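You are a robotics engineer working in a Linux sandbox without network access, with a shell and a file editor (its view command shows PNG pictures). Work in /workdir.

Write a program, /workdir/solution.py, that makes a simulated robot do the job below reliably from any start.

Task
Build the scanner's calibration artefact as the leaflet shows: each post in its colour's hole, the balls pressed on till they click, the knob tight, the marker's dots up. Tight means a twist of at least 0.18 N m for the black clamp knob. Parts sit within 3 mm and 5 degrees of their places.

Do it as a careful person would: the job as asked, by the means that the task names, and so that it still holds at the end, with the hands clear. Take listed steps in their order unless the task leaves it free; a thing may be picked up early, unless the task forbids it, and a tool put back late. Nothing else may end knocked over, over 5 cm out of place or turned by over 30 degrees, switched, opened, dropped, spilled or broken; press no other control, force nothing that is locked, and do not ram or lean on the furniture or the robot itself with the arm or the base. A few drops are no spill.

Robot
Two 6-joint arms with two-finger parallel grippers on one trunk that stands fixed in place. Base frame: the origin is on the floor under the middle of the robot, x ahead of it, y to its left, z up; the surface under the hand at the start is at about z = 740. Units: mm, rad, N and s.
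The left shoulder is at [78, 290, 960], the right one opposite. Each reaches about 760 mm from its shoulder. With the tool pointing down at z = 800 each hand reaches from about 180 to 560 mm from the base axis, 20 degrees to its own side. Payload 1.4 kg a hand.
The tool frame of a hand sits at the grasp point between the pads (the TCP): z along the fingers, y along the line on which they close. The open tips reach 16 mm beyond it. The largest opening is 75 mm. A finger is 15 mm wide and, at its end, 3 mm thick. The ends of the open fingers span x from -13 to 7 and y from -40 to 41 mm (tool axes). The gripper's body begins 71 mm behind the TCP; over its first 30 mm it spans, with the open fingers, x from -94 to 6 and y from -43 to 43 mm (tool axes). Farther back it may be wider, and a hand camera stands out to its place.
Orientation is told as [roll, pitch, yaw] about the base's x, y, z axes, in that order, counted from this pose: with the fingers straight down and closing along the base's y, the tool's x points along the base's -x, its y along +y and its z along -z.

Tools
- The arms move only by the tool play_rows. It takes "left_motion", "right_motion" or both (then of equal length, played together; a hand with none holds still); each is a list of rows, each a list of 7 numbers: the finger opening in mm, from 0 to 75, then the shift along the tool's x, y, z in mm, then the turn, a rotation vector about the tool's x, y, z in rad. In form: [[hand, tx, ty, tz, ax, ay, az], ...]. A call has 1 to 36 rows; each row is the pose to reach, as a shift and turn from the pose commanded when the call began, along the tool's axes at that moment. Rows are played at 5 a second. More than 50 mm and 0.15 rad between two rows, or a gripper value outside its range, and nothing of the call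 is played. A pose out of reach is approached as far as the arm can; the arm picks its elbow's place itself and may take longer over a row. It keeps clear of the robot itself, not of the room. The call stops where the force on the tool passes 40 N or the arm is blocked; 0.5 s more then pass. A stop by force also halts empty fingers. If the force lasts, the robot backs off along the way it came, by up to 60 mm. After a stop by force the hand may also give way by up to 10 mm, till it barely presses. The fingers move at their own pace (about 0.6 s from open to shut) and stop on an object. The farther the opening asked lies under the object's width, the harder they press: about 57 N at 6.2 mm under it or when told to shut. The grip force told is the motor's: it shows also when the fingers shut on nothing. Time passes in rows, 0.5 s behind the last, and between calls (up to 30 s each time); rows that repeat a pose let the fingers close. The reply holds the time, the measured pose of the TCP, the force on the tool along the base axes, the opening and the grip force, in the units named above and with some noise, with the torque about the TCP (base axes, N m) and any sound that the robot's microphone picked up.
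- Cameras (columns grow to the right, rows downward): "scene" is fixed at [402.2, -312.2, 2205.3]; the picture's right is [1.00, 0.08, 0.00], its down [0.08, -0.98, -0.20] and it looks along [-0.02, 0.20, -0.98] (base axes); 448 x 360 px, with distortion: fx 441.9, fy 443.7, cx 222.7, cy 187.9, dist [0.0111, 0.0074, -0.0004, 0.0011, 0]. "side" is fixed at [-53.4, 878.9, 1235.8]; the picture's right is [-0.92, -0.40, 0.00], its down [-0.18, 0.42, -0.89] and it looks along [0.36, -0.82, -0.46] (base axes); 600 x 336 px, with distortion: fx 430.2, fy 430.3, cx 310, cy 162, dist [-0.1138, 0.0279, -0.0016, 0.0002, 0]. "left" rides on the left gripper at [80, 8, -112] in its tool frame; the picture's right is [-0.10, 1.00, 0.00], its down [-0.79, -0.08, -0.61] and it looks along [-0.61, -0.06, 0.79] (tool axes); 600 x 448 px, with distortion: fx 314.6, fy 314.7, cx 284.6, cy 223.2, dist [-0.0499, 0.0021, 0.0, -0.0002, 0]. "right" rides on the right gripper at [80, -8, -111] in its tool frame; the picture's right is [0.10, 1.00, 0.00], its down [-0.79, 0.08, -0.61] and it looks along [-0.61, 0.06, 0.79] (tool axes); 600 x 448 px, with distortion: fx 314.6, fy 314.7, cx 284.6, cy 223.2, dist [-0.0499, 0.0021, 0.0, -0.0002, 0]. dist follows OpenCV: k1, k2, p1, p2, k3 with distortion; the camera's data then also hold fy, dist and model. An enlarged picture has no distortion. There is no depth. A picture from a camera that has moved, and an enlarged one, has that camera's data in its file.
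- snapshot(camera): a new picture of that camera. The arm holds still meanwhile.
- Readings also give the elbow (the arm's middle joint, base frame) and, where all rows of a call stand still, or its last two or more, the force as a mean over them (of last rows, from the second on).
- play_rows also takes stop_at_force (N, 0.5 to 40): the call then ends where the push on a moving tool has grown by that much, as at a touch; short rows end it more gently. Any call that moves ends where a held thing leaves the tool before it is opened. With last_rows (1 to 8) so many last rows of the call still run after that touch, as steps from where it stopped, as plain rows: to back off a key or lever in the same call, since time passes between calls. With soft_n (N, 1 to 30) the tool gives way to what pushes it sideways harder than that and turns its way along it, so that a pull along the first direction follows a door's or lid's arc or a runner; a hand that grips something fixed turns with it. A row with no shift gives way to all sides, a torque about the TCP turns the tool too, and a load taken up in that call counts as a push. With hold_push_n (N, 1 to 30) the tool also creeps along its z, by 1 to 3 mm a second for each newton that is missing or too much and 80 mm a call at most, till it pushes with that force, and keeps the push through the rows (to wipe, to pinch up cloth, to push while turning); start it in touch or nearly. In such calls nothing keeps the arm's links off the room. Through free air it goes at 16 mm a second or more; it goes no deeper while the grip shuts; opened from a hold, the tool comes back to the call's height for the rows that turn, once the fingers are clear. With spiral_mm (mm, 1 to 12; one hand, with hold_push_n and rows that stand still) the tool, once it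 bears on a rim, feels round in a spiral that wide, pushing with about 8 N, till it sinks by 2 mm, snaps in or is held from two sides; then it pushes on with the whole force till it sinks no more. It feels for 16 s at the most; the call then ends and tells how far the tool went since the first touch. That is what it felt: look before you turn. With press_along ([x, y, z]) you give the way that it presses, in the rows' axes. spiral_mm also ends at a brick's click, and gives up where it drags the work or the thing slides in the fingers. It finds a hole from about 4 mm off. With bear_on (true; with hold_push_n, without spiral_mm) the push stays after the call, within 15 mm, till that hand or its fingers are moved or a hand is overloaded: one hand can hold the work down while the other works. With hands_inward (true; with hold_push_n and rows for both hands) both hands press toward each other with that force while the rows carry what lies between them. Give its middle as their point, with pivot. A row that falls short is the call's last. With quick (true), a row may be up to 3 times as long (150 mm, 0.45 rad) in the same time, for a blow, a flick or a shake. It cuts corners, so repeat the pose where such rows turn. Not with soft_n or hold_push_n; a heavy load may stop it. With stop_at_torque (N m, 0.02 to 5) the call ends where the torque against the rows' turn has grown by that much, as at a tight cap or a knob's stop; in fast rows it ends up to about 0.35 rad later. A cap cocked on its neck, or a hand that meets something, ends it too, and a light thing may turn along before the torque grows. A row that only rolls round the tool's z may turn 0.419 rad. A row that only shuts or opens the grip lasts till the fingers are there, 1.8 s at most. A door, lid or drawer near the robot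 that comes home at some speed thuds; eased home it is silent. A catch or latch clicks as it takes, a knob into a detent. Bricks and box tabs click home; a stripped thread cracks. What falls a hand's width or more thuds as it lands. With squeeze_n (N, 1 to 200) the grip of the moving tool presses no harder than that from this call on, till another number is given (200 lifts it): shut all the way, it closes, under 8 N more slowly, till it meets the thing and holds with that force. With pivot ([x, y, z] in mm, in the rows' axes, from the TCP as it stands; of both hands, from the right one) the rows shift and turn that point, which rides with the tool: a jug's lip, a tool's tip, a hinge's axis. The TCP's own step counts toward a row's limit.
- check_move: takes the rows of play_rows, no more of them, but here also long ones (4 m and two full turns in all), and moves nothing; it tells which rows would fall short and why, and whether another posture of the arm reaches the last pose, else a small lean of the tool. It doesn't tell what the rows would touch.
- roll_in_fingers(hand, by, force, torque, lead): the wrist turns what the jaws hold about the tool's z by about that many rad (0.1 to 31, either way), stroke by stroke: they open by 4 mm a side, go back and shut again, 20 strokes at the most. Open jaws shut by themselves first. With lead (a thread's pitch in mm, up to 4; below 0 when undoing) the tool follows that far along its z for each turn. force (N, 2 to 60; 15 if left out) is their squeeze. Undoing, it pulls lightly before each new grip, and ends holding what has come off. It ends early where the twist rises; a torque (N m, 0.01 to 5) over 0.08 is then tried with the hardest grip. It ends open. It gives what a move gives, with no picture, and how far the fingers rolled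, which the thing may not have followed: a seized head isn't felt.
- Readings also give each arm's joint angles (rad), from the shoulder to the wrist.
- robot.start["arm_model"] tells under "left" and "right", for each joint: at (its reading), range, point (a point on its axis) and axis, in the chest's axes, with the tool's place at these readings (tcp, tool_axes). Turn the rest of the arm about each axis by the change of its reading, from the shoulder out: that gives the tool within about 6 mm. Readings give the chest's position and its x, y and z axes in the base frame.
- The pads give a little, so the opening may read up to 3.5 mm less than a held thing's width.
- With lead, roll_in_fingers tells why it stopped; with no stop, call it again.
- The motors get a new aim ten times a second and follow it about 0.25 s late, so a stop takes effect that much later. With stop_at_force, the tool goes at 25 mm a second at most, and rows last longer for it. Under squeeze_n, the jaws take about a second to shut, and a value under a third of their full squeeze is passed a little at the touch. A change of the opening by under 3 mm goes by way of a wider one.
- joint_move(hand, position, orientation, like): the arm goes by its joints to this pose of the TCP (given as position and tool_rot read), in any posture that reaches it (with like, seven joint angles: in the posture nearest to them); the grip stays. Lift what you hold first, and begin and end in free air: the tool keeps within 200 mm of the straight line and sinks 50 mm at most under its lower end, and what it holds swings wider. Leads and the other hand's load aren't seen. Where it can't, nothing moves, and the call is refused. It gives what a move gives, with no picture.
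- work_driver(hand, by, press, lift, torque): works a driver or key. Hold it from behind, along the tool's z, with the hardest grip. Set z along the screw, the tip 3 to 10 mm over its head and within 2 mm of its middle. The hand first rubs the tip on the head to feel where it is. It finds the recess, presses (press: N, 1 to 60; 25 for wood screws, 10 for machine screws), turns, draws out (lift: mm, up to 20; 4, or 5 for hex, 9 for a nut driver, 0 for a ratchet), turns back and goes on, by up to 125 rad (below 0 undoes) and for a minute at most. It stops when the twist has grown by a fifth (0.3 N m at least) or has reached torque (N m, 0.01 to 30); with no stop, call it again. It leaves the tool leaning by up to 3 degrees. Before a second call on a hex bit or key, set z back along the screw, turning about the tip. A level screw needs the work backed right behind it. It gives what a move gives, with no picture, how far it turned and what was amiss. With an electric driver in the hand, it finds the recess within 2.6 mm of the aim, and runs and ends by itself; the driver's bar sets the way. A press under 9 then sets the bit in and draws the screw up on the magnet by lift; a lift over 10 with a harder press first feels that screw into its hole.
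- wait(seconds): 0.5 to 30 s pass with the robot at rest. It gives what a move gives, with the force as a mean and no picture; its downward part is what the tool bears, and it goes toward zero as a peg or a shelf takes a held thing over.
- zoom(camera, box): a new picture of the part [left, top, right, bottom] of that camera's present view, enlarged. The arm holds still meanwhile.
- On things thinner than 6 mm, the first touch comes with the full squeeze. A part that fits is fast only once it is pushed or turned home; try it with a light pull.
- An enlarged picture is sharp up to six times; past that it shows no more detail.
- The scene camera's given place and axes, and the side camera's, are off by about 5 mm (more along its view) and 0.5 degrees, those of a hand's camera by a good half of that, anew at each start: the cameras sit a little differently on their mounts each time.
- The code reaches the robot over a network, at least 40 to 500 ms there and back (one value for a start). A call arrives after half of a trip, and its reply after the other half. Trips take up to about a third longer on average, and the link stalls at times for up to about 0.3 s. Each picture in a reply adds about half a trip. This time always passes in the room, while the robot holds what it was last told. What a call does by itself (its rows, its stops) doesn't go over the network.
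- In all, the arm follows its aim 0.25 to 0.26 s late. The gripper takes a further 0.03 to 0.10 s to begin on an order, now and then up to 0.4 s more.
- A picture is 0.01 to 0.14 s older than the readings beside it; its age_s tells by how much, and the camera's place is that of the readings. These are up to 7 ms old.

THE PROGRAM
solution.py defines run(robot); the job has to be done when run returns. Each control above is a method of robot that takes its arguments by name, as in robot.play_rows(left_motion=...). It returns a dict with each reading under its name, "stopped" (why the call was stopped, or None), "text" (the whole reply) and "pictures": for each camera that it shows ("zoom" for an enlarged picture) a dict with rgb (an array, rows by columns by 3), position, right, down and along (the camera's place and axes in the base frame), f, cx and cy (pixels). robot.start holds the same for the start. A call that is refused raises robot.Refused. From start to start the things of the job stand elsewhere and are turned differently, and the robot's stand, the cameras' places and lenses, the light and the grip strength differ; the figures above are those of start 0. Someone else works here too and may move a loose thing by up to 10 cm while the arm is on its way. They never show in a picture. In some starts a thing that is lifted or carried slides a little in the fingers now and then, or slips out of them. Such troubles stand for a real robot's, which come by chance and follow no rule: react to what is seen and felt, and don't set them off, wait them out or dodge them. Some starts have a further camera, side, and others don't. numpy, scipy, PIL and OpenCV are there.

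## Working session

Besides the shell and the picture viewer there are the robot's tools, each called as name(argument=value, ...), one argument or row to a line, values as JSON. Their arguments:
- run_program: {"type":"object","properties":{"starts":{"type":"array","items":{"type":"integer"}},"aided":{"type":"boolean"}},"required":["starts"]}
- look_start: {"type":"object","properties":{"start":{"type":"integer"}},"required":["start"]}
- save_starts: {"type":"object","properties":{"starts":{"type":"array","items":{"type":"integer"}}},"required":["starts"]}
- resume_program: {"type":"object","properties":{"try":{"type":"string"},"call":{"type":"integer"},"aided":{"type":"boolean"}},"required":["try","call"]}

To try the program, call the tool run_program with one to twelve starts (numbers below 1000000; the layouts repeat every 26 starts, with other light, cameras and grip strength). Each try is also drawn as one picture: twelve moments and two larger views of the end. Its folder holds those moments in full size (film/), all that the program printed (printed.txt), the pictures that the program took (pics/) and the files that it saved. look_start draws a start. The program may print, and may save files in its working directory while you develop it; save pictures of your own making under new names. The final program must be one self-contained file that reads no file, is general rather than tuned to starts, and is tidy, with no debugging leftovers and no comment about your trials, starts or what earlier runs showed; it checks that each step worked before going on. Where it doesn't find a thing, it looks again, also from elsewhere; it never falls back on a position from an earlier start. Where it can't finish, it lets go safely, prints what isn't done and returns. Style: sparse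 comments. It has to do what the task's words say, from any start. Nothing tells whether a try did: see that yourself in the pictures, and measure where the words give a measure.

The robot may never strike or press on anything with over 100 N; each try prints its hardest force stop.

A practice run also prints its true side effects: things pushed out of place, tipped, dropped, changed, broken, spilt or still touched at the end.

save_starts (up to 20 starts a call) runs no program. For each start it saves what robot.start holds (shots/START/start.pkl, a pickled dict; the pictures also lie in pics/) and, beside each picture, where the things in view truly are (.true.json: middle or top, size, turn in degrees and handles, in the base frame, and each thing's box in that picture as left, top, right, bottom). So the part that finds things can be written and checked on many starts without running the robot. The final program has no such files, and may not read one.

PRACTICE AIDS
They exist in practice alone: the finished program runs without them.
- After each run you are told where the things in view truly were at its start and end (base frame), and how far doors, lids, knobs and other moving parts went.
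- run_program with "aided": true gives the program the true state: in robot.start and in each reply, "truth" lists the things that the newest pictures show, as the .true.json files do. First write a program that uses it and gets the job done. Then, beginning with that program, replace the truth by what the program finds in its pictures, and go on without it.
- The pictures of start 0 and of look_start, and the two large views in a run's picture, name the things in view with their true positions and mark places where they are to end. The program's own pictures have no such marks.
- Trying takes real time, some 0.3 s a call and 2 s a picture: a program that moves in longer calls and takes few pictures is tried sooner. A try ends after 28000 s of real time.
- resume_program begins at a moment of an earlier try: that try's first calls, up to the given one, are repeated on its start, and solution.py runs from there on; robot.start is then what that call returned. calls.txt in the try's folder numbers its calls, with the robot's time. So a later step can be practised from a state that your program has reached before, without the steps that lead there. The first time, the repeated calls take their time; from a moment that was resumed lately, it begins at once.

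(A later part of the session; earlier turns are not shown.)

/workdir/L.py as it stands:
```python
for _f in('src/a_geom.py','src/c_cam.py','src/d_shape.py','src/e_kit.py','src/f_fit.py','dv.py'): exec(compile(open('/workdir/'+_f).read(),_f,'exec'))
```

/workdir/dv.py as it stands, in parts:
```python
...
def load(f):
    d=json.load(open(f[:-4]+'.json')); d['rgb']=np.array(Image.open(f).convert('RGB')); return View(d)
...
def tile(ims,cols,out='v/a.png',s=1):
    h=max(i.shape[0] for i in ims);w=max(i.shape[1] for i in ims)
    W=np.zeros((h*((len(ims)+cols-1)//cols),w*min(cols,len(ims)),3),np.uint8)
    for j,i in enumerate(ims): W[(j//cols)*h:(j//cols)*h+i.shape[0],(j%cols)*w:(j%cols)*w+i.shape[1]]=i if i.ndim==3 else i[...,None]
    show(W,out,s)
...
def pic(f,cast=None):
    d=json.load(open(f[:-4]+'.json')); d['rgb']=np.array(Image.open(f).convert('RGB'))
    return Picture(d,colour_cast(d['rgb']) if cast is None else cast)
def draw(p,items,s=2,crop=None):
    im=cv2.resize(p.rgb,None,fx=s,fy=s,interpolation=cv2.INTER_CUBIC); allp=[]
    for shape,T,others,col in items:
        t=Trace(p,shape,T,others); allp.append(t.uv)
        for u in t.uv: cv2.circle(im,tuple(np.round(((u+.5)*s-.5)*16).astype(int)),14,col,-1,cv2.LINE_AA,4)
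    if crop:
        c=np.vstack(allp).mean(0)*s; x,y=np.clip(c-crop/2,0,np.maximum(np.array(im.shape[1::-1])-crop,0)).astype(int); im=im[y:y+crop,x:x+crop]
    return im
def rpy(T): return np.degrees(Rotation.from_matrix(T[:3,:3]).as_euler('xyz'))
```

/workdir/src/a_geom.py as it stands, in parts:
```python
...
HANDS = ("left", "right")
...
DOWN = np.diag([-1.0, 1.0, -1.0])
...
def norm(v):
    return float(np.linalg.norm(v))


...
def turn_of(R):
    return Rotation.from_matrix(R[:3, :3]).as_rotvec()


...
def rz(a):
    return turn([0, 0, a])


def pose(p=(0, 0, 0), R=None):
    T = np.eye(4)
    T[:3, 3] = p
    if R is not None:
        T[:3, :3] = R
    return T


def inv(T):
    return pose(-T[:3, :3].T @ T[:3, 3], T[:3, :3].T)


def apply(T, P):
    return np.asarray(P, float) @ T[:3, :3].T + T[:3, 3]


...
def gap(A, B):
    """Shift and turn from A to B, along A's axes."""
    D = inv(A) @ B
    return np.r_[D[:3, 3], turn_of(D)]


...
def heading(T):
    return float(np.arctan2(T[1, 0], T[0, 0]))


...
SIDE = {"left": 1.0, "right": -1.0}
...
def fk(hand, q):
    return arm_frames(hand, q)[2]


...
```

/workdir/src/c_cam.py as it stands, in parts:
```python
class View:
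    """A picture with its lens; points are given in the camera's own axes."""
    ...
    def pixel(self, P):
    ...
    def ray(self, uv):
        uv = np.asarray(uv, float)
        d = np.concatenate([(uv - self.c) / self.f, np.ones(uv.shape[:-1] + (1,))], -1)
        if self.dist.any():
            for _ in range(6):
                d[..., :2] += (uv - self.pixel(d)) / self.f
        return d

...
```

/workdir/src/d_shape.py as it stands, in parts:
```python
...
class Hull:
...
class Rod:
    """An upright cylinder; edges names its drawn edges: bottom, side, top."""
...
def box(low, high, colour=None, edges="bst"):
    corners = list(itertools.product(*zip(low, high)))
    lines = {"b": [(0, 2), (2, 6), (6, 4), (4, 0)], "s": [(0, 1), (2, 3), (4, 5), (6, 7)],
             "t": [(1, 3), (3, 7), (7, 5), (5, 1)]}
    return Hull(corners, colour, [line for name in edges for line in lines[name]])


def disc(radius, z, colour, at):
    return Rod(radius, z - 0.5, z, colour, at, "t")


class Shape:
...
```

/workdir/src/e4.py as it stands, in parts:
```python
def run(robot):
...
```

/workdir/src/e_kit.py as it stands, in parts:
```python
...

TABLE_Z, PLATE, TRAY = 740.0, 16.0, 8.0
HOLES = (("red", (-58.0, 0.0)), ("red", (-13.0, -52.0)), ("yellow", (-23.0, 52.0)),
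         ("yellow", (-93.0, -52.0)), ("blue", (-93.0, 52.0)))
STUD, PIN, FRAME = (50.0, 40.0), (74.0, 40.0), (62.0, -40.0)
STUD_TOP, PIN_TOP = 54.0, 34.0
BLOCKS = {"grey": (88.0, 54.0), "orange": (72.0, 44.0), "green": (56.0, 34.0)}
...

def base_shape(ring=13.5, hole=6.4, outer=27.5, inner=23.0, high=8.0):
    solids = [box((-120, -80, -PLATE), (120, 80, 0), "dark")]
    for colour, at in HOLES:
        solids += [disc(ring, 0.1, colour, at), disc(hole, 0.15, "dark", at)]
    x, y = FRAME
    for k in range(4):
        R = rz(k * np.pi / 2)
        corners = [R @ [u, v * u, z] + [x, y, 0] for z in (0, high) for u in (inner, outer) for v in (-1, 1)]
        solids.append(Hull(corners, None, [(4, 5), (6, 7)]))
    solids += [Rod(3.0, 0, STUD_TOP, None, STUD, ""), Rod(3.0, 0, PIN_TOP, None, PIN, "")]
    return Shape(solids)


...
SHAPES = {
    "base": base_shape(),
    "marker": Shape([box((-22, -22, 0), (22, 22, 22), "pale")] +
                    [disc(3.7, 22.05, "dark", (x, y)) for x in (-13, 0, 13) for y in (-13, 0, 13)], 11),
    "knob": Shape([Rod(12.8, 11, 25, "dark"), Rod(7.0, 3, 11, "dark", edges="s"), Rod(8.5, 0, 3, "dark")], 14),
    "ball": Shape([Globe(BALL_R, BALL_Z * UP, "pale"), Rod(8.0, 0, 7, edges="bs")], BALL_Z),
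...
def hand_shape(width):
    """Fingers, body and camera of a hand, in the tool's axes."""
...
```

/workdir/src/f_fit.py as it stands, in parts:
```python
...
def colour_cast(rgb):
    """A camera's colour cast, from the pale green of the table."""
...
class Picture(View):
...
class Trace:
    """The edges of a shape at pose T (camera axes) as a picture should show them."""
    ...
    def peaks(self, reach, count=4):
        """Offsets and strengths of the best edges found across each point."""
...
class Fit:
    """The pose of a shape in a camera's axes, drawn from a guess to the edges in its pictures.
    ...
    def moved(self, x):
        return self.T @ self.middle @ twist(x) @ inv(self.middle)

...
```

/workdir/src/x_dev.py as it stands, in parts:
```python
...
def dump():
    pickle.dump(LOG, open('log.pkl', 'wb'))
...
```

```bash
cd /workdir; cat > m5.py <<'E'
exec(open('L.py').read())
def read_pose(reply, hand):
    return pose(reply[hand + "_position"], Rotation.from_euler("xyz", reply[hand + "_tool_rot"]).as_matrix() @ DOWN)
out={}
for run in('007_start3','007_start5'):
    log=pickle.load(open(f'runs/{run}/log.pkl','rb')); st=log[-1]; s=st['start']
    B=pose([*st['base']['centre'][:2],756],rz(np.radians(st['base']['yaw'])))
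    rec=[]
    for e in log[:-1]:
        h=e['hand']; cast=colour_cast(s['pictures'][h]['rgb'])
        H=inv(View(s['pictures'][h]).T)@read_pose(s,h); oth=[(hand_shape(75),H)]
        p=Picture(e['pic'],cast)
        f=Fit([p],SHAPES['base'],inv(p.T)@B,[15]*3+[.08]*3,oth,search=30)
        f=Fit([p],SHAPES['base'],f.T,[15]*3+[.08]*3,oth)
        Tt=B@inv(f.T)@H; Tr=p.T@H
        print(run[-1],h[0],round(f.support,2),f.count,Tt[:3,3]-Tr[:3,3],np.degrees(turn_of(Tt@inv(Tr))),np.degrees(e['q']-e['qc']),np.sign(e['dq']).astype(int), round(norm(Tr[:3,3]-e['T'][:3,3]),1))
        rec.append(dict(hand=h,fit=f.T,info=f.info,support=f.support,count=f.count,Tr=Tr,H=H,dq=e['dq'],qc=e['qc'],q=e['q'],pic=e['pic'],cast=cast,force=e['reply'][h+'_force'],torque=e['reply'][h+'_torque']))
    out[run]=(B,rec)
pickle.dump(out,open('cal.pkl','wb'))
E
python3 m5.py | sed -n '1,60p'
```

```text
3 r 0.58 467 [-3.37  3.26 -5.37] [-0.68 -1.69  0.63] [-0.05  1.43 -1.08  1.45 -0.4   0.94] [ 1 -1  1 -1  1 -1] 0.8
3 r 0.66 388 [-3.42  2.98 -5.58] [-0.65 -1.57  1.16] [ 0.3  -1.44  1.   -0.49  0.64  0.87] [-1  1 -1  1 -1 -1] 1.6
3 r 0.6 457 [-0.85  3.38 -6.76] [-0.96 -1.89  0.72] [-0.37  1.56 -0.69  0.75 -0.56 -0.82] [ 1 -1  1 -1  1  1] 0.5
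3 r 0.65 376 [-1.1   5.44 -8.32] [-1.33 -2.39  1.23] [ 0.13 -1.81  1.87 -0.88  0.7  -0.83] [-1  1 -1  1 -1  1] 0.8
3 r 0.7 381 [ 0.23  3.13 -8.84] [-1.19 -2.05  1.12] [-0.39  2.01 -1.02  0.41 -0.53 -0.79] [ 1 -1  1 -1  1  1] 1.4
3 r 0.7 398 [-0.98  5.15 -7.81] [-1.32 -2.18  1.31] [ 0.41 -1.09  0.59  0.81  0.5   0.81] [-1  1 -1 -1 -1 -1] 1.2
3 r 0.7 383 [ 0.77  3.52 -9.14] [-1.09 -2.2   1.07] [-0.56  2.01 -0.79 -0.8  -0.59 -1.31] [ 1 -1  1  1  1  1] 1.0
3 r 0.71 416 [-0.34  4.45 -8.46] [-1.21 -2.21  1.23] [-0.1   0.52 -0.1   0.01 -0.02  0.01] [0 0 0 0 0 0] 1.1
3 r 0.57 479 [  0.7    4.1  -10.68] [-1.1  -2.49  0.84] [-0.16 -1.85  1.85 -1.06 -0.84  1.  ] [ 1  1 -1  1  1 -1] 0.8
3 r 0.6 483 [ -1.59   5.41 -10.92] [-1.33 -2.54  1.13] [ 0.24  1.11 -0.69  0.68  0.67  1.22] [-1  1  1 -1 -1 -1] 0.6
3 r 0.66 452 [-4.23  2.84 -6.73] [-0.63 -1.73  1.12] [ 0.42  2.   -0.86 -0.64  0.63  0.95] [-1 -1  1  1 -1 -1] 1.5
3 r 0.52 418 [-3.72  0.83 -7.16] [-0.79 -1.61  1.21] [ 0.18  1.96 -1.46  1.35  0.93 -0.89] [-1 -1  1 -1 -1  1] 1.5
3 r 0.73 379 [-2.96  2.17 -6.51] [-0.3  -1.6   0.95] [-0.11 -1.35  0.84 -1.04 -0.65 -0.92] [ 1  1 -1  1  1  1] 1.6
3 r 0.73 381 [-4.38  3.95 -6.04] [-0.45 -1.55  1.17] [ 0.46 -1.    0.44  1.14  0.55  0.86] [-1  1 -1 -1 -1 -1] 1.3
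3 r 0.71 384 [-2.65  1.83 -7.49] [-0.34 -1.64  0.88] [-0.51  2.26 -0.88 -0.75 -0.65 -0.74] [ 1 -1  1  1  1  1] 1.7
3 r 0.73 388 [-3.48  3.09 -7.18] [-0.42 -1.51  1.05] [ 0.01  0.77  0.44 -0.18  0.04  0.06] [0 0 0 0 0 0] 1.4
3 r 0.71 437 [-3.69  4.75 -7.88] [-0.62 -1.67  1.33] [ 0.47  1.82 -0.76  0.62  0.58 -0.96] [-1 -1  1 -1 -1  1] 1.3
3 r 0.61 476 [  0.83   3.07 -10.88] [-1.05 -2.71  0.97] [-0.47 -1.21  0.87 -0.59 -0.58 -0.73] [ 1  1 -1  1  1  1] 0.9
3 r 0.59 470 [-2.86  3.17 -7.06] [-0.93 -1.17  1.4 ] [ 0.45  1.06 -0.96  0.91  0.77  0.91] [-1  1  1 -1 -1 -1] 1.7
3 r 0.72 367 [-3.22  1.15 -6.  ] [-0.84 -1.55  0.81] [-0.28  1.76 -0.84  0.17 -0.76  0.6 ] [ 1 -1  1 -1  1 -1] 1.8
3 l 0.57 498 [-6.77  3.43 -9.58] [-1.35  0.95  1.47] [ 0.13 -0.77  0.7   0.9  -0.98 -0.76] [ 1  1 -1 -1  1  1] 0.7
3 l 0.56 460 [-2.06  4.08 -8.59] [-1.3   0.79  2.69] [-0.37 -1.53  1.62 -1.21  0.73 -0.54] [ 1  1 -1  1 -1  1] 0.3
3 l 0.55 498 [ -5.06   2.65 -11.47] [-1.31  0.62  1.85] [ 0.26  1.77 -1.05  0.93  0.57  0.72] [-1 -1  1 -1 -1 -1] 0.9
3 l 0.74 393 [-1.41  0.1  -8.43] [-1.03  0.09  2.49] [ 0.2  -1.32  0.88 -0.46 -0.36 -0.64] [-1  1 -1  1  1  1] 0.8
3 l 0.63 418 [-5.89  6.85 -8.46] [-0.5   0.48  2.53] [ 0.5   2.21 -1.15  0.63  0.7   1.08] [-1 -1  1 -1 -1 -1] 1.5
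3 l 0.65 398 [-6.08  7.03 -7.61] [-0.66  0.34  2.53] [ 0.38 -1.12  0.57  0.8   0.81  0.85] [-1  1 -1 -1 -1 -1] 1.5
3 l 0.63 420 [-4.26  8.42 -8.56] [-0.73  0.53  2.79] [-0.54  1.81 -0.06 -0.75 -0.39 -0.81] [ 1 -1  1  1  1  1] 1.4
3 l 0.62 406 [-4.77  7.89 -8.12] [-0.73  0.53  2.72] [ 0.09 -0.03  0.57 -0.06  0.24 -0.07] [0 0 0 0 0 0] 1.1
3 l 0.57 485 [ -3.95   3.77 -10.06] [-1.26  1.15  2.41] [-0.46  1.84 -0.49  0.45 -0.67 -0.55] [ 1 -1  1 -1  1  1] 0.5
3 l 0.61 424 [-5.18  7.94 -6.24] [-0.47  1.13  2.1 ] [ 0.13 -1.22  1.01  0.13  0.97  0.4 ] [-1  1 -1 -1 -1 -1] 1.6
3 l 0.58 493 [ -6.29   5.62 -11.26] [-0.89  0.31  2.35] [-0.19  1.72 -0.47  0.57 -0.67 -0.95] [ 1 -1  1 -1  1  1] 1.3
3 l 0.59 493 [-1.95  2.58 -7.55] [-1.52  0.83  2.66] [-0.14 -1.02  0.72 -0.59 -0.64 -0.83] [ 0  1 -1  1  1  1] 0.4
3 l 0.56 500 [-6.79  5.33 -9.88] [-0.83  0.74  1.93] [ 0.43  1.58 -0.75  0.55  0.77  0.82] [-1 -1  1 -1 -1 -1] 1.0
3 l 0.55 496 [-6.72  5.14 -9.28] [-0.96  0.65  1.92] [ 0.32 -1.    0.86  0.9   0.88  0.76] [-1  1 -1 -1 -1 -1] 0.9
3 l 0.57 485 [-5.61  6.72 -9.59] [-0.95  0.8   2.12] [-0.37  1.46 -0.75 -0.71 -0.67 -0.73] [ 1 -1  1  1  1  1] 1.2
3 l 0.56 486 [-6.02  6.34 -9.38] [-0.95  0.76  2.1 ] [ 0.03  0.26  0.46 -0.31  0.14 -0.04] [0 0 0 0 0 0] 1.4
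3 l 0.64 430 [-5.09  7.84 -7.73] [-0.53  0.52  2.5 ] [ 0.54 -1.24  1.07 -0.71  0.69  0.65] [-1  1 -1  1 -1 -1] 1.9
3 l 0.68 354 [-3.23  9.96 -9.48] [-1.15  0.35  3.02] [-0.1  -1.35  0.97 -0.72 -0.59  0.71] [ 1  1 -1  1  1 -1] 1.7
3 l 0.64 418 [-4.57  8.   -9.33] [-0.32  0.43  2.47] [ 0.33  1.89 -0.47  0.33  0.69 -0.53] [-1 -1  1 -1 -1  1] 1.4
3 l 0.47 463 [ -5.22   4.8  -12.96] [-0.67 -0.    2.17] [-0.33  1.85 -1.38  1.15 -0.54 -0.71] [ 1 -1  1 -1  1  1] 1.0
5 r 0.62 482 [  6.59 -19.12 -11.28] [-3.46  4.44 -0.32] [-0.37 -0.91 -1.18  1.4  -0.87  0.9 ] [ 1  1  1 -1  1 -1] 0.7
5 r 0.68 388 [  1.91 -14.42  -5.23] [-1.85  4.89 -0.45] [ 0.29 -1.21  0.33 -0.13  0.69  0.89] [-1  1 -1  1 -1 -1] 0.8
5 r 0.61 465 [  6.87 -19.08  -8.64] [-3.68  4.65 -0.6 ] [-0.43  2.05 -1.04  0.97 -1.11 -0.95] [ 1 -1  1 -1  1  1] 0.1
5 r 0.55 366 [ 5.58 -7.85 -7.57] [-2.89  6.49 -0.09] [ 0.5  -1.47  1.23 -1.11  1.02  1.03] [-1  1 -1  1 -1 -1] 1.1
5 r 0.39 412 [-2.6  -4.01 -4.17] [-2.83  3.75  1.36] [ 0.21  1.75 -0.45  0.69  1.28 -0.93] [-1  1  1 -1 -1  1] 0.7
5 r 0.37 413 [-3.39 -2.14 -2.37] [-3.47  3.53  1.47] [ 0.44 -1.52  1.1   0.46  1.16  0.79] [-1  1 -1 -1 -1 -1] 1.0
5 r 0.38 431 [-0.61 -6.46 -3.97] [-2.36  3.44  0.92] [-0.36  2.09 -0.79 -0.12 -0.84 -0.81] [ 1 -1  1  1  1  1] 1.1
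5 r 0.55 437 [  0.15 -10.5   -5.64] [-1.23  5.41 -0.33] [ 0.04 -0.03 -0.45  0.57  0.08  0.16] [0 0 0 0 0 0] 1.0
5 r 0.71 398 [  4.77 -17.43  -2.51] [-1.75  4.78 -0.75] [-0.22 -1.29  0.64 -0.6  -0.66 -0.74] [ 1  1 -1  1  1  1] 0.7
5 r 0.52 418 [ -3.55 -11.38  -9.43] [-1.47  5.44 -0.76] [ 0.55 -0.91  0.    0.28  1.12  1.22] [-1  1 -1 -1 -1 -1] 1.5
5 r 0.75 394 [  4.24 -18.42  -7.32] [-2.25  5.06 -0.94] [-0.21  2.08 -1.04  0.81 -0.86  0.95] [ 1 -1  1  1  1 -1] 1.1
5 r 0.58 526 [  1.39 -14.58 -11.65] [-2.03  5.12  0.06] [ 0.49  1.7  -0.83  0.96  0.77 -0.68] [-1 -1  1 -1 -1  1] 0.5
5 r 0.72 363 [  6.84 -14.75  -3.57] [-2.28  4.66 -0.83] [-0.34 -1.18  0.64 -0.42 -0.58 -0.57] [ 1  1 -1  1  1  1] 0.4
5 r 0.71 363 [  4.6  -13.09  -3.21] [-2.67  4.79 -0.67] [ 0.46 -1.18  1.05  0.44  0.97  0.86] [-1  1 -1 -1 -1 -1] 0.2
5 r 0.71 380 [  6.46 -15.09  -4.91] [-2.2   4.74 -0.89] [-0.57  2.2  -0.85 -0.25 -0.63 -0.85] [ 1 -1  1  1  1  1] 0.6
5 r 0.7 377 [  5.06 -14.34  -4.68] [-2.51  4.78 -0.73] [ 0.06  0.82 -0.67  0.27  0.17 -0.05] [0 0 0 0 0 0] 0.7
5 r 0.59 453 [  3.29 -15.84  -7.24] [-2.64  4.47 -0.92] [-0.67  1.85 -0.94  0.9   0.72  0.89] [ 1 -1  1 -1 -1 -1] 0.9
5 r 0.61 516 [  4.92 -19.54  -9.48] [-3.04  4.9  -0.34] [-0.52  1.66 -0.53  0.53 -0.8  -0.9 ] [ 1 -1  1 -1  1  1] 0.4
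5 r 0.59 463 [  0.45 -14.4   -9.63] [-1.9   4.99 -0.31] [ 0.46  1.77  1.25 -0.97  0.98  1.28] [-1 -1 -1  1 -1 -1] 0.8
5 r 0.29 436 [ -0.35 -17.78  12.42] [1.05 3.78 1.19] [-0.47 -1.42  1.22 -1.03 -1.08 -0.74] [ 1  1 -1  1  1  1] 0.3
```

```bash
cd /workdir; cat > m6.py <<'E'
exec(open('L.py').read())
log=pickle.load(open(f'runs/007_start3/log.pkl','rb'))
for e in log[:20:2]+log[20:40:3]:
    C=View(e['pic']).T; H=inv(e['T'])@C; F=fk(e['hand'],e['q'])
    print(H[:3,3],rpy(H),'| fk',gap(F,e['T'])*[1,1,1,57,57,57],'yaw',round(np.degrees(heading(e['T']@pose(R=DOWN)))))
E
python3 m6.py
```

```text
[  79.36   -7.98 -111.05] [-37.81  -0.08  84.37] | fk [ 0.13  0.54  0.16 -0.08  0.02 -0.  ] yaw 36
[  79.65   -7.6  -110.95] [-37.85   0.04  84.34] | fk [0.01 0.   0.07 0.05 0.06 0.04] yaw -2
[  80.56   -6.85 -111.51] [-37.86   0.09  84.45] | fk [-0.15  0.02  0.06  0.    0.07 -0.06] yaw -65
[  80.12   -6.99 -111.76] [-37.81   0.02  84.44] | fk [ 0.38 -0.19  0.65  0.05 -0.01 -0.03] yaw -65
[  79.91   -6.85 -111.54] [-37.81   0.02  84.46] | fk [ 0.3  -0.16  0.04 -0.    0.03 -0.08] yaw -44
[  79.81   -8.46 -111.26] [-37.7   -0.06  84.41] | fk [-0.21 -0.15 -0.03  0.    0.05 -0.09] yaw 120
[  79.36   -8.89 -111.92] [-37.66  -0.04  84.35] | fk [ 0.36  0.1   0.48 -0.04 -0.05  0.1 ] yaw 107
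[  79.75   -8.76 -111.56] [-37.73  -0.1   84.37] | fk [ 0.01  0.26  0.35 -0.08  0.03  0.11] yaw 107
[  79.68   -8.53 -111.55] [-37.75   0.01  84.42] | fk [-0.4   0.18 -0.24  0.12  0.02 -0.06] yaw 78
[  80.07   -8.59 -111.47] [-37.69  -0.1   84.31] | fk [-0.21 -0.19  0.77 -0.05 -0.    0.01] yaw 114
[  79.57    7.16 -111.81] [-37.87  -0.06  95.67] | fk [-0.33  0.21  0.05 -0.1   0.   -0.13] yaw -17
[  80.94    7.39 -112.  ] [-37.8   -0.05  95.58] | fk [-0.04 -0.08 -0.03  0.03  0.06  0.  ] yaw 66
[  79.07    7.68 -111.98] [-37.75   0.14  95.62] | fk [-0.65  0.17 -0.33 -0.05 -0.03  0.1 ] yaw -103
[  79.37    8.21 -111.35] [-37.79   0.06  95.61] | fk [-0.16  0.01 -0.38 -0.05  0.07 -0.02] yaw -99
[  79.21    7.3  -111.86] [-37.73   0.09  95.59] | fk [-0.13 -0.39 -0.04  0.09 -0.04 -0.01] yaw -64
[  78.79    7.5  -111.62] [-37.75   0.02  95.63] | fk [ 0.4   0.25  0.36 -0.05  0.   -0.05] yaw -64
[  79.11    7.99 -112.18] [-37.65   0.07  95.57] | fk [ 0.51 -0.02 -0.23  0.01 -0.06 -0.04] yaw -118
```

```bash
cd /workdir; cat > m7.py <<'E'
exec(open('L.py').read())
ims=[]
for h in HANDS:
    acc=[]
    for i in range(20):
        v=load(f'shots/{i}/pics/000_{h}.png'); acc.append((v.rgb.max(-1)<75)*1.0)
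    m=np.mean(acc,0)
    ims.append((m*255).astype('u1')[150:400,40:540])
tile(ims,1,s=2.5)
E
python3 m7.py
```

```text
(no output)
```

View /workdir/v/a.png

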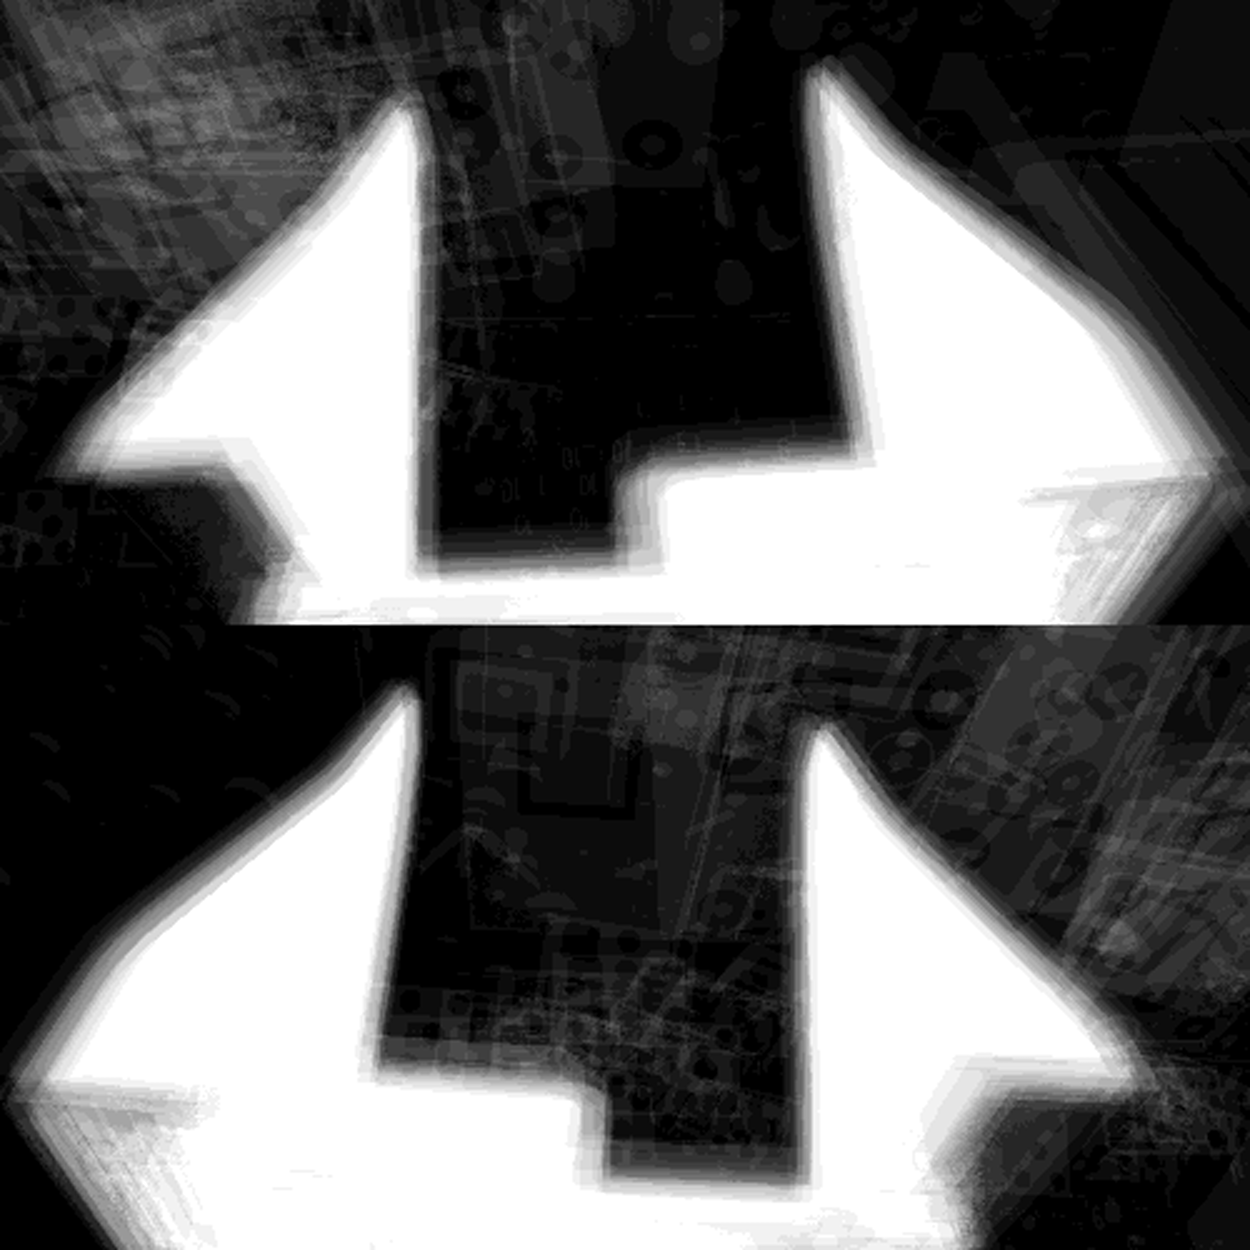

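```bash
cd /workdir; cat > m8.py <<'E'
exec(open('L.py').read())
def mount(h): return pose([80,8*SIDE[h],-111.6],Rotation.from_euler('xyz',[-37.78,0,90+5.6*SIDE[h]],degrees=True).as_matrix())
for h in HANDS:
    acc=[]
    for i in range(20):
        v=load(f'shots/{i}/pics/000_{h}.png'); g=v.rgb.astype('f4').mean(-1); acc.append(g<85)
    m=np.mean(acc,0).astype('f4'); M=mount(h)
    m=cv2.resize(cv2.GaussianBlur(m,(0,0),0.7),None,fx=4,fy=4)
    for s,(u0,u1) in ((-1,(30,260)),(1,(320,560))):
        print(h,s)
        o=[]
        for row in list(range(176,206,3))+list(range(206,335,16)):
            r=m[row*4+2,u0*4:u1*4]>0.62
            lab,n=ndimage.label(r)
            if not n: continue
            k=np.where(lab==np.argmax(np.bincount(lab)[1:])+1)[0]
            a,b=(k[0]+0.0)/4+u0-.5,(k[-1]+1)/4+u0-.5
            inner,outer=(b,a) if s<0 else (a,b)
            d=M[:3,:3]@v.ray(np.array([inner,row+.12])); p=M[:3,3]+d*(s*37.5-M[1,3])/d[1]
            d=M[:3,:3]@v.ray(np.array([outer,row+.12])); q=M[:3,3]+d*(6-M[0,3])/d[0]
            o.append(f'{row}:in({p[0]:.1f},{p[2]:.1f}) out({abs(q[1])-37.5:.1f},{q[2]:.1f})')
        print(' '.join(o))
E
python3 m8.py
```

```text
left -1
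188:in(7.2,14.4) out(1.3,16.6) 191:in(6.3,13.2) out(3.6,14.2) 194:in(2.8,16.0) out(4.9,11.8) 197:in(0.6,16.8) out(5.3,9.3) 200:in(-1.1,16.7) out(5.7,6.9) 203:in(-3.2,17.2) out(5.2,4.4) 206:in(-5.1,17.3) out(5.4,2.1) 222:in(-7.7,7.6) out(7.6,-9.2) 238:in(-13.3,2.3) out(10.3,-19.0) 254:in(-17.7,-4.1) out(14.2,-27.7) 270:in(-21.2,-11.1) out(17.7,-35.5) 286:in(-25.4,-17.1) out(21.4,-42.6) 302:in(-29.1,-23.1) out(23.4,-49.2) 318:in(-33.5,-28.4) out(24.5,-55.2) 334:in(-37.0,-34.2) out(24.2,-60.8)
left 1
182:in(6.5,8.6) out(1.8,9.2) 185:in(3.8,10.5) out(3.3,6.4) 188:in(2.5,10.1) out(3.6,3.8) 191:in(1.4,9.2) out(4.1,1.3) 194:in(0.1,8.8) out(4.6,-1.1) 197:in(-1.0,8.0) out(5.0,-3.4) 200:in(-3.0,8.5) out(5.5,-5.7) 203:in(-4.1,7.7) out(5.8,-7.9) 206:in(-4.2,5.4) out(6.3,-10.1) 222:in(-9.6,0.5) out(10.2,-20.9) 238:in(-15.7,-3.5) out(14.9,-30.5) 254:in(-18.4,-11.1) out(18.0,-38.8) 270:in(-21.7,-17.7) out(21.0,-46.2) 286:in(-25.5,-23.3) out(22.8,-52.8) 302:in(-28.4,-29.4) out(22.9,-58.5) 318:in(-33.9,-33.4) out(23.0,-63.8) 334:in(-295.2,126.0) out(22.7,-68.5)
right -1
182:in(1.9,16.4) out(2.2,9.1) 185:in(-0.1,17.0) out(2.8,6.4) 188:in(-1.5,16.6) out(3.1,3.9) 191:in(-3.3,16.8) out(3.6,1.4) 194:in(-4.8,16.4) out(4.1,-1.0) 197:in(-6.2,16.0) out(4.4,-3.4) 200:in(-7.4,15.1) out(4.8,-5.6) 203:in(-8.5,14.2) out(5.2,-7.9) 206:in(-8.9,12.2) out(5.6,-10.0) 222:in(-13.9,6.1) out(9.5,-20.9) 238:in(-18.7,0.0) out(13.3,-30.3) 254:in(-22.6,-6.7) out(17.3,-38.7) 270:in(-26.3,-13.2) out(19.9,-46.1) 286:in(-29.9,-19.6) out(21.4,-52.6) 302:in(-33.2,-25.7) out(21.6,-58.4) 318:in(-38.5,-30.1) out(21.5,-63.6) 334:in(3730.0,-2444.3) out(21.0,-68.4)
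right 1
191:in(8.1,10.3) out(2.8,14.1) 194:in(4.0,14.2) out(3.2,11.6) 197:in(2.0,14.7) out(3.7,9.1) 200:in(0.6,14.2) out(4.3,6.7) 203:in(-1.0,14.0) out(4.7,4.4) 206:in(-2.7,13.8) out(5.0,2.1) 222:in(-8.6,8.8) out(6.8,-9.3) 238:in(-13.2,2.2) out(10.0,-19.1) 254:in(-18.5,-3.3) out(13.6,-27.8) 270:in(-22.2,-10.1) out(16.5,-35.6) 286:in(-26.7,-16.0) out(19.9,-42.7) 302:in(-31.0,-21.7) out(22.6,-49.2) 318:in(-34.0,-28.1) out(24.6,-55.2) 334:in(-38.0,-33.5) out(21.9,-60.9)
```

```bash
cd /workdir; cat >> dv.py <<'E'
from scipy.spatial import cKDTree
def refine(make,par,data,sigma,rounds=3,loose=2.0):
    """data: list of [picture,T,others,guess]; refines the shape parameters in par (dict)."""
    names=list(par)
    for it in range(rounds):
        sh=make(**par); shk=[make(**{**par,k:par[k]+0.01}) for k in names]
        A=np.eye(len(names))/loose**2;b=np.zeros(len(names));sup=[]
        for d in data:
            p,T,oth=d[:3]
            f=Fit([p],sh,T if len(d)<4 else d[3],sigma,oth,search=0 if len(d)<4 else 4); d[1]=f.T; sup.append(f.support)
            t=Trace(p,sh,f.T,oth)
            if len(t.P)<10: continue
            off,st=t.peaks(max(3,1.5*t.scale)); w=st*np.exp(-.5*(off/max(1.5,0.8*t.scale))**2); i=w.argmax(1); e=np.arange(len(i)); r=off[e,i]; w=w[e,i]**2
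            Jp=np.array([((p.pixel(apply(f.moved(x),t.P))-t.uv)*t.normal).sum(1)/x.sum() for x in np.diag([.01]*3+[1e-4]*3)]).T
            Js=[]
            for s in shk:
                k=Trace(p,s,f.T,oth); dist,j=cKDTree(k.P).query(t.P); Js.append(np.where(dist<0.05,((k.uv[j]-t.uv)*t.normal).sum(1)/0.01,0))
            J=np.c_[np.array(Js).T,Jp]; Hh=J.T@(J*w[:,None]); g=J.T@(w*r); n=len(names); Hh[n:,n:]+=f.prior
            if len(d)>3: g[n:]-=f.prior@gap(f.guess@f.middle,f.T@f.middle)
            K=Hh[:n,n:]@np.linalg.inv(Hh[n:,n:]); A+=Hh[:n,:n]-K@Hh[n:,:n]; b+=g[:n]-K@g[n:]
        dx=np.linalg.solve(A,b); par={k:float(par[k]+x) for k,x in zip(names,dx)}
        print(round(np.mean(sup),3),{k:round(v,2) for k,v in par.items()})
    print('sd',np.sqrt(np.diag(np.linalg.inv(A))))
    return par
E
cat > m9.py <<'E'
exec(open('L.py').read())
cal=pickle.load(open('cal.pkl','rb'))
def make(ring,hole,outer,high,fx,fy,plate,sx,sy,px,py,sr,pr,**h):
    s=[box((-120,-80,-plate),(120,80,0),'dark')]
    for i,(c,_) in enumerate(HOLES): at=(h[f'x{i}'],h[f'y{i}']); s+=[disc(ring,0.1,c,at),disc(hole,0.15,'dark',at)]
    for k in range(4):
        R=rz(k*np.pi/2); s.append(Hull([R@[u,v*u,z]+[fx,fy,0] for z in(0,high) for u in(23,outer) for v in(-1,1)],None,[(6,7)]))
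    s+=[Rod(sr,0,52,None,(sx,sy),'s'),Rod(pr,0,32,None,(px,py),'s')]
    return Shape(s)
par=dict(ring=13.5,hole=6.4,outer=27.5,high=8,fx=62,fy=-40,plate=16,sx=50,sy=40,px=74,py=40,sr=3,pr=3)
for i,(c,at) in enumerate(HOLES): par[f'x{i}'],par[f'y{i}']=at
data=[[Picture(r['pic'],r['cast']),r['fit'],[(hand_shape(75),r['H'])]] for B,rec in cal.values() for r in rec if r['support']>0.55][::2]
refine(make,par,data,[15]*3+[.08]*3)
E
python3 m9.py
```

```text
0.676 {'ring': 13.52, 'hole': 6.09, 'outer': 27.89, 'high': 7.43, 'fx': 62.04, 'fy': -40.06, 'plate': 17.64, 'sx': 50.09, 'sy': 39.97, 'px': 74.09, 'py': 39.97, 'sr': 2.81, 'pr': 2.86, 'x0': -57.29, 'y0': 0.05, 'x1': -12.32, 'y1': -51.99, 'x2': -22.19, 'y2': 52.11, 'x3': -92.38, 'y3': -51.98, 'x4': -92.25, 'y4': 52.12}
0.76 {'ring': 13.54, 'hole': 6.08, 'outer': 28.09, 'high': 6.91, 'fx': 61.99, 'fy': -40.04, 'plate': 19.43, 'sx': 50.13, 'sy': 40.0, 'px': 74.12, 'py': 39.89, 'sr': 2.73, 'pr': 2.86, 'x0': -57.1, 'y0': 0.04, 'x1': -12.11, 'y1': -52.03, 'x2': -21.99, 'y2': 52.12, 'x3': -92.18, 'y3': -52.03, 'x4': -92.08, 'y4': 52.16}
0.794 {'ring': 13.54, 'hole': 6.08, 'outer': 28.11, 'high': 6.85, 'fx': 62.01, 'fy': -40.06, 'plate': 19.63, 'sx': 50.13, 'sy': 40.02, 'px': 74.13, 'py': 39.88, 'sr': 2.69, 'pr': 2.86, 'x0': -57.05, 'y0': 0.03, 'x1': -12.06, 'y1': -52.06, 'x2': -21.94, 'y2': 52.13, 'x3': -92.14, 'y3': -52.06, 'x4': -92.05, 'y4': 52.17}
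sd [0.02 0.02 0.03 0.06 0.05 0.04 0.12 0.1  0.08 0.12 0.14 0.05 0.08 0.05 0.05 0.06 0.04 0.05 0.05 0.05 0.05 0.05 0.06]
```

```bash
cd /workdir; python3 - <<'E'
s=open('src/e_kit.py').read()
s=s.replace('740.0, 16.0, 8.0','740.0, 20.0, 8.0').replace('(-58.0, 0.0)','(-57.0, 0.0)').replace('(-13.0, -52.0)','(-12.0, -52.0)').replace('(-23.0, 52.0)','(-22.0, 52.0)').replace('-93.0','-92.0')
s=s.replace('STUD_TOP, PIN_TOP = 54.0, 34.0','STUD_TOP, PIN_TOP = 50.0, 34.0').replace('hole=6.4, outer=27.5, inner=23.0, high=8.0','hole=6.1, outer=28.1, inner=23.0, high=7.0').replace('[(4, 5), (6, 7)]','[(6, 7)]')
s=s.replace('Rod(3.0, 0, STUD_TOP, None, STUD, ""), Rod(3.0, 0, PIN_TOP, None, PIN, "")','Rod(2.8, 0, STUD_TOP, None, STUD, ""), Rod(2.9, 0, PIN_TOP, None, PIN, "")')
open('src/e_kit.py','w').write(s)
E
cat > m10.py <<'E'
exec(open('L.py').read())
def mount(h): return pose([80,8*SIDE[h],-111.6],Rotation.from_euler('xyz',[-37.78,0,90+5.6*SIDE[h]],degrees=True).as_matrix())
Z=(16,4,-10,-28,-43)
def make(back,yin,**k):
    s=[]
    for sg in(-1,1):
        for i in range(len(Z)-1):
            c=[(x,sg*(yin+y),Z[j]) for j in(i,i+1) for x in(k[f'f{j}'],back) for y in(0,k[f't{j}'])]
            s.append(Hull(c,'dark',[(0,4),(3,7)]))
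    return Shape(s)
par=dict(back=6,yin=37.5,f0=-6,f1=-12,f2=-21,f3=-33,f4=-45,t0=3,t1=4.5,t2=7,t3=14,t4=20.5)
data=[]
for i in range(20):
    for h in HANDS:
        data.append([pic(f'shots/{i}/pics/000_{h}.png'),None,(),inv(mount(h))])
fix=dict(back=par.pop('back'),yin=par.pop('yin'))
par=refine(lambda **k:make(**fix,**k),par,data,[1.7]*3+[.004]*3,rounds=4)
off=np.array([gap(d[3],d[1])*[1,1,1,57,57,57] for d in data]); print(off[::2].mean(0),off[1::2].mean(0),off.std(0))
sh=make(**fix,**par)
tile([draw(d[0],[(sh,d[1],(),(255,0,255))],s=3)[480:1000,300:1400] for d in data[:4]],2,s=0.8)
E
python3 m10.py
```

```text
0.651 {'f0': -5.6, 'f1': -15.56, 'f2': -25.85, 'f3': -37.1, 'f4': -48.5, 't0': 1.85, 't1': 4.18, 't2': 6.43, 't3': 13.52, 't4': 19.99}
0.796 {'f0': -6.13, 'f1': -17.11, 'f2': -26.39, 'f3': -37.71, 'f4': -48.77, 't0': 1.71, 't1': 4.15, 't2': 6.36, 't3': 13.54, 't4': 19.95}
0.799 {'f0': -6.73, 'f1': -17.45, 'f2': -26.55, 'f3': -37.94, 'f4': -48.88, 't0': 1.7, 't1': 4.12, 't2': 6.33, 't3': 13.54, 't4': 19.91}
0.8 {'f0': -6.64, 'f1': -17.55, 'f2': -26.63, 'f3': -38.03, 'f4': -48.96, 't0': 1.71, 't1': 4.12, 't2': 6.34, 't3': 13.56, 't4': 19.93}
sd [0.35 0.27 0.23 0.24 0.28 0.12 0.1  0.11 0.15 0.14]
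[ 1.06  0.   -1.61  0.04 -0.01 -0.05] [ 0.46  0.05 -0.22  0.02  0.01  0.03] [2.06 1.67 2.08 0.09 0.06 0.06]
```

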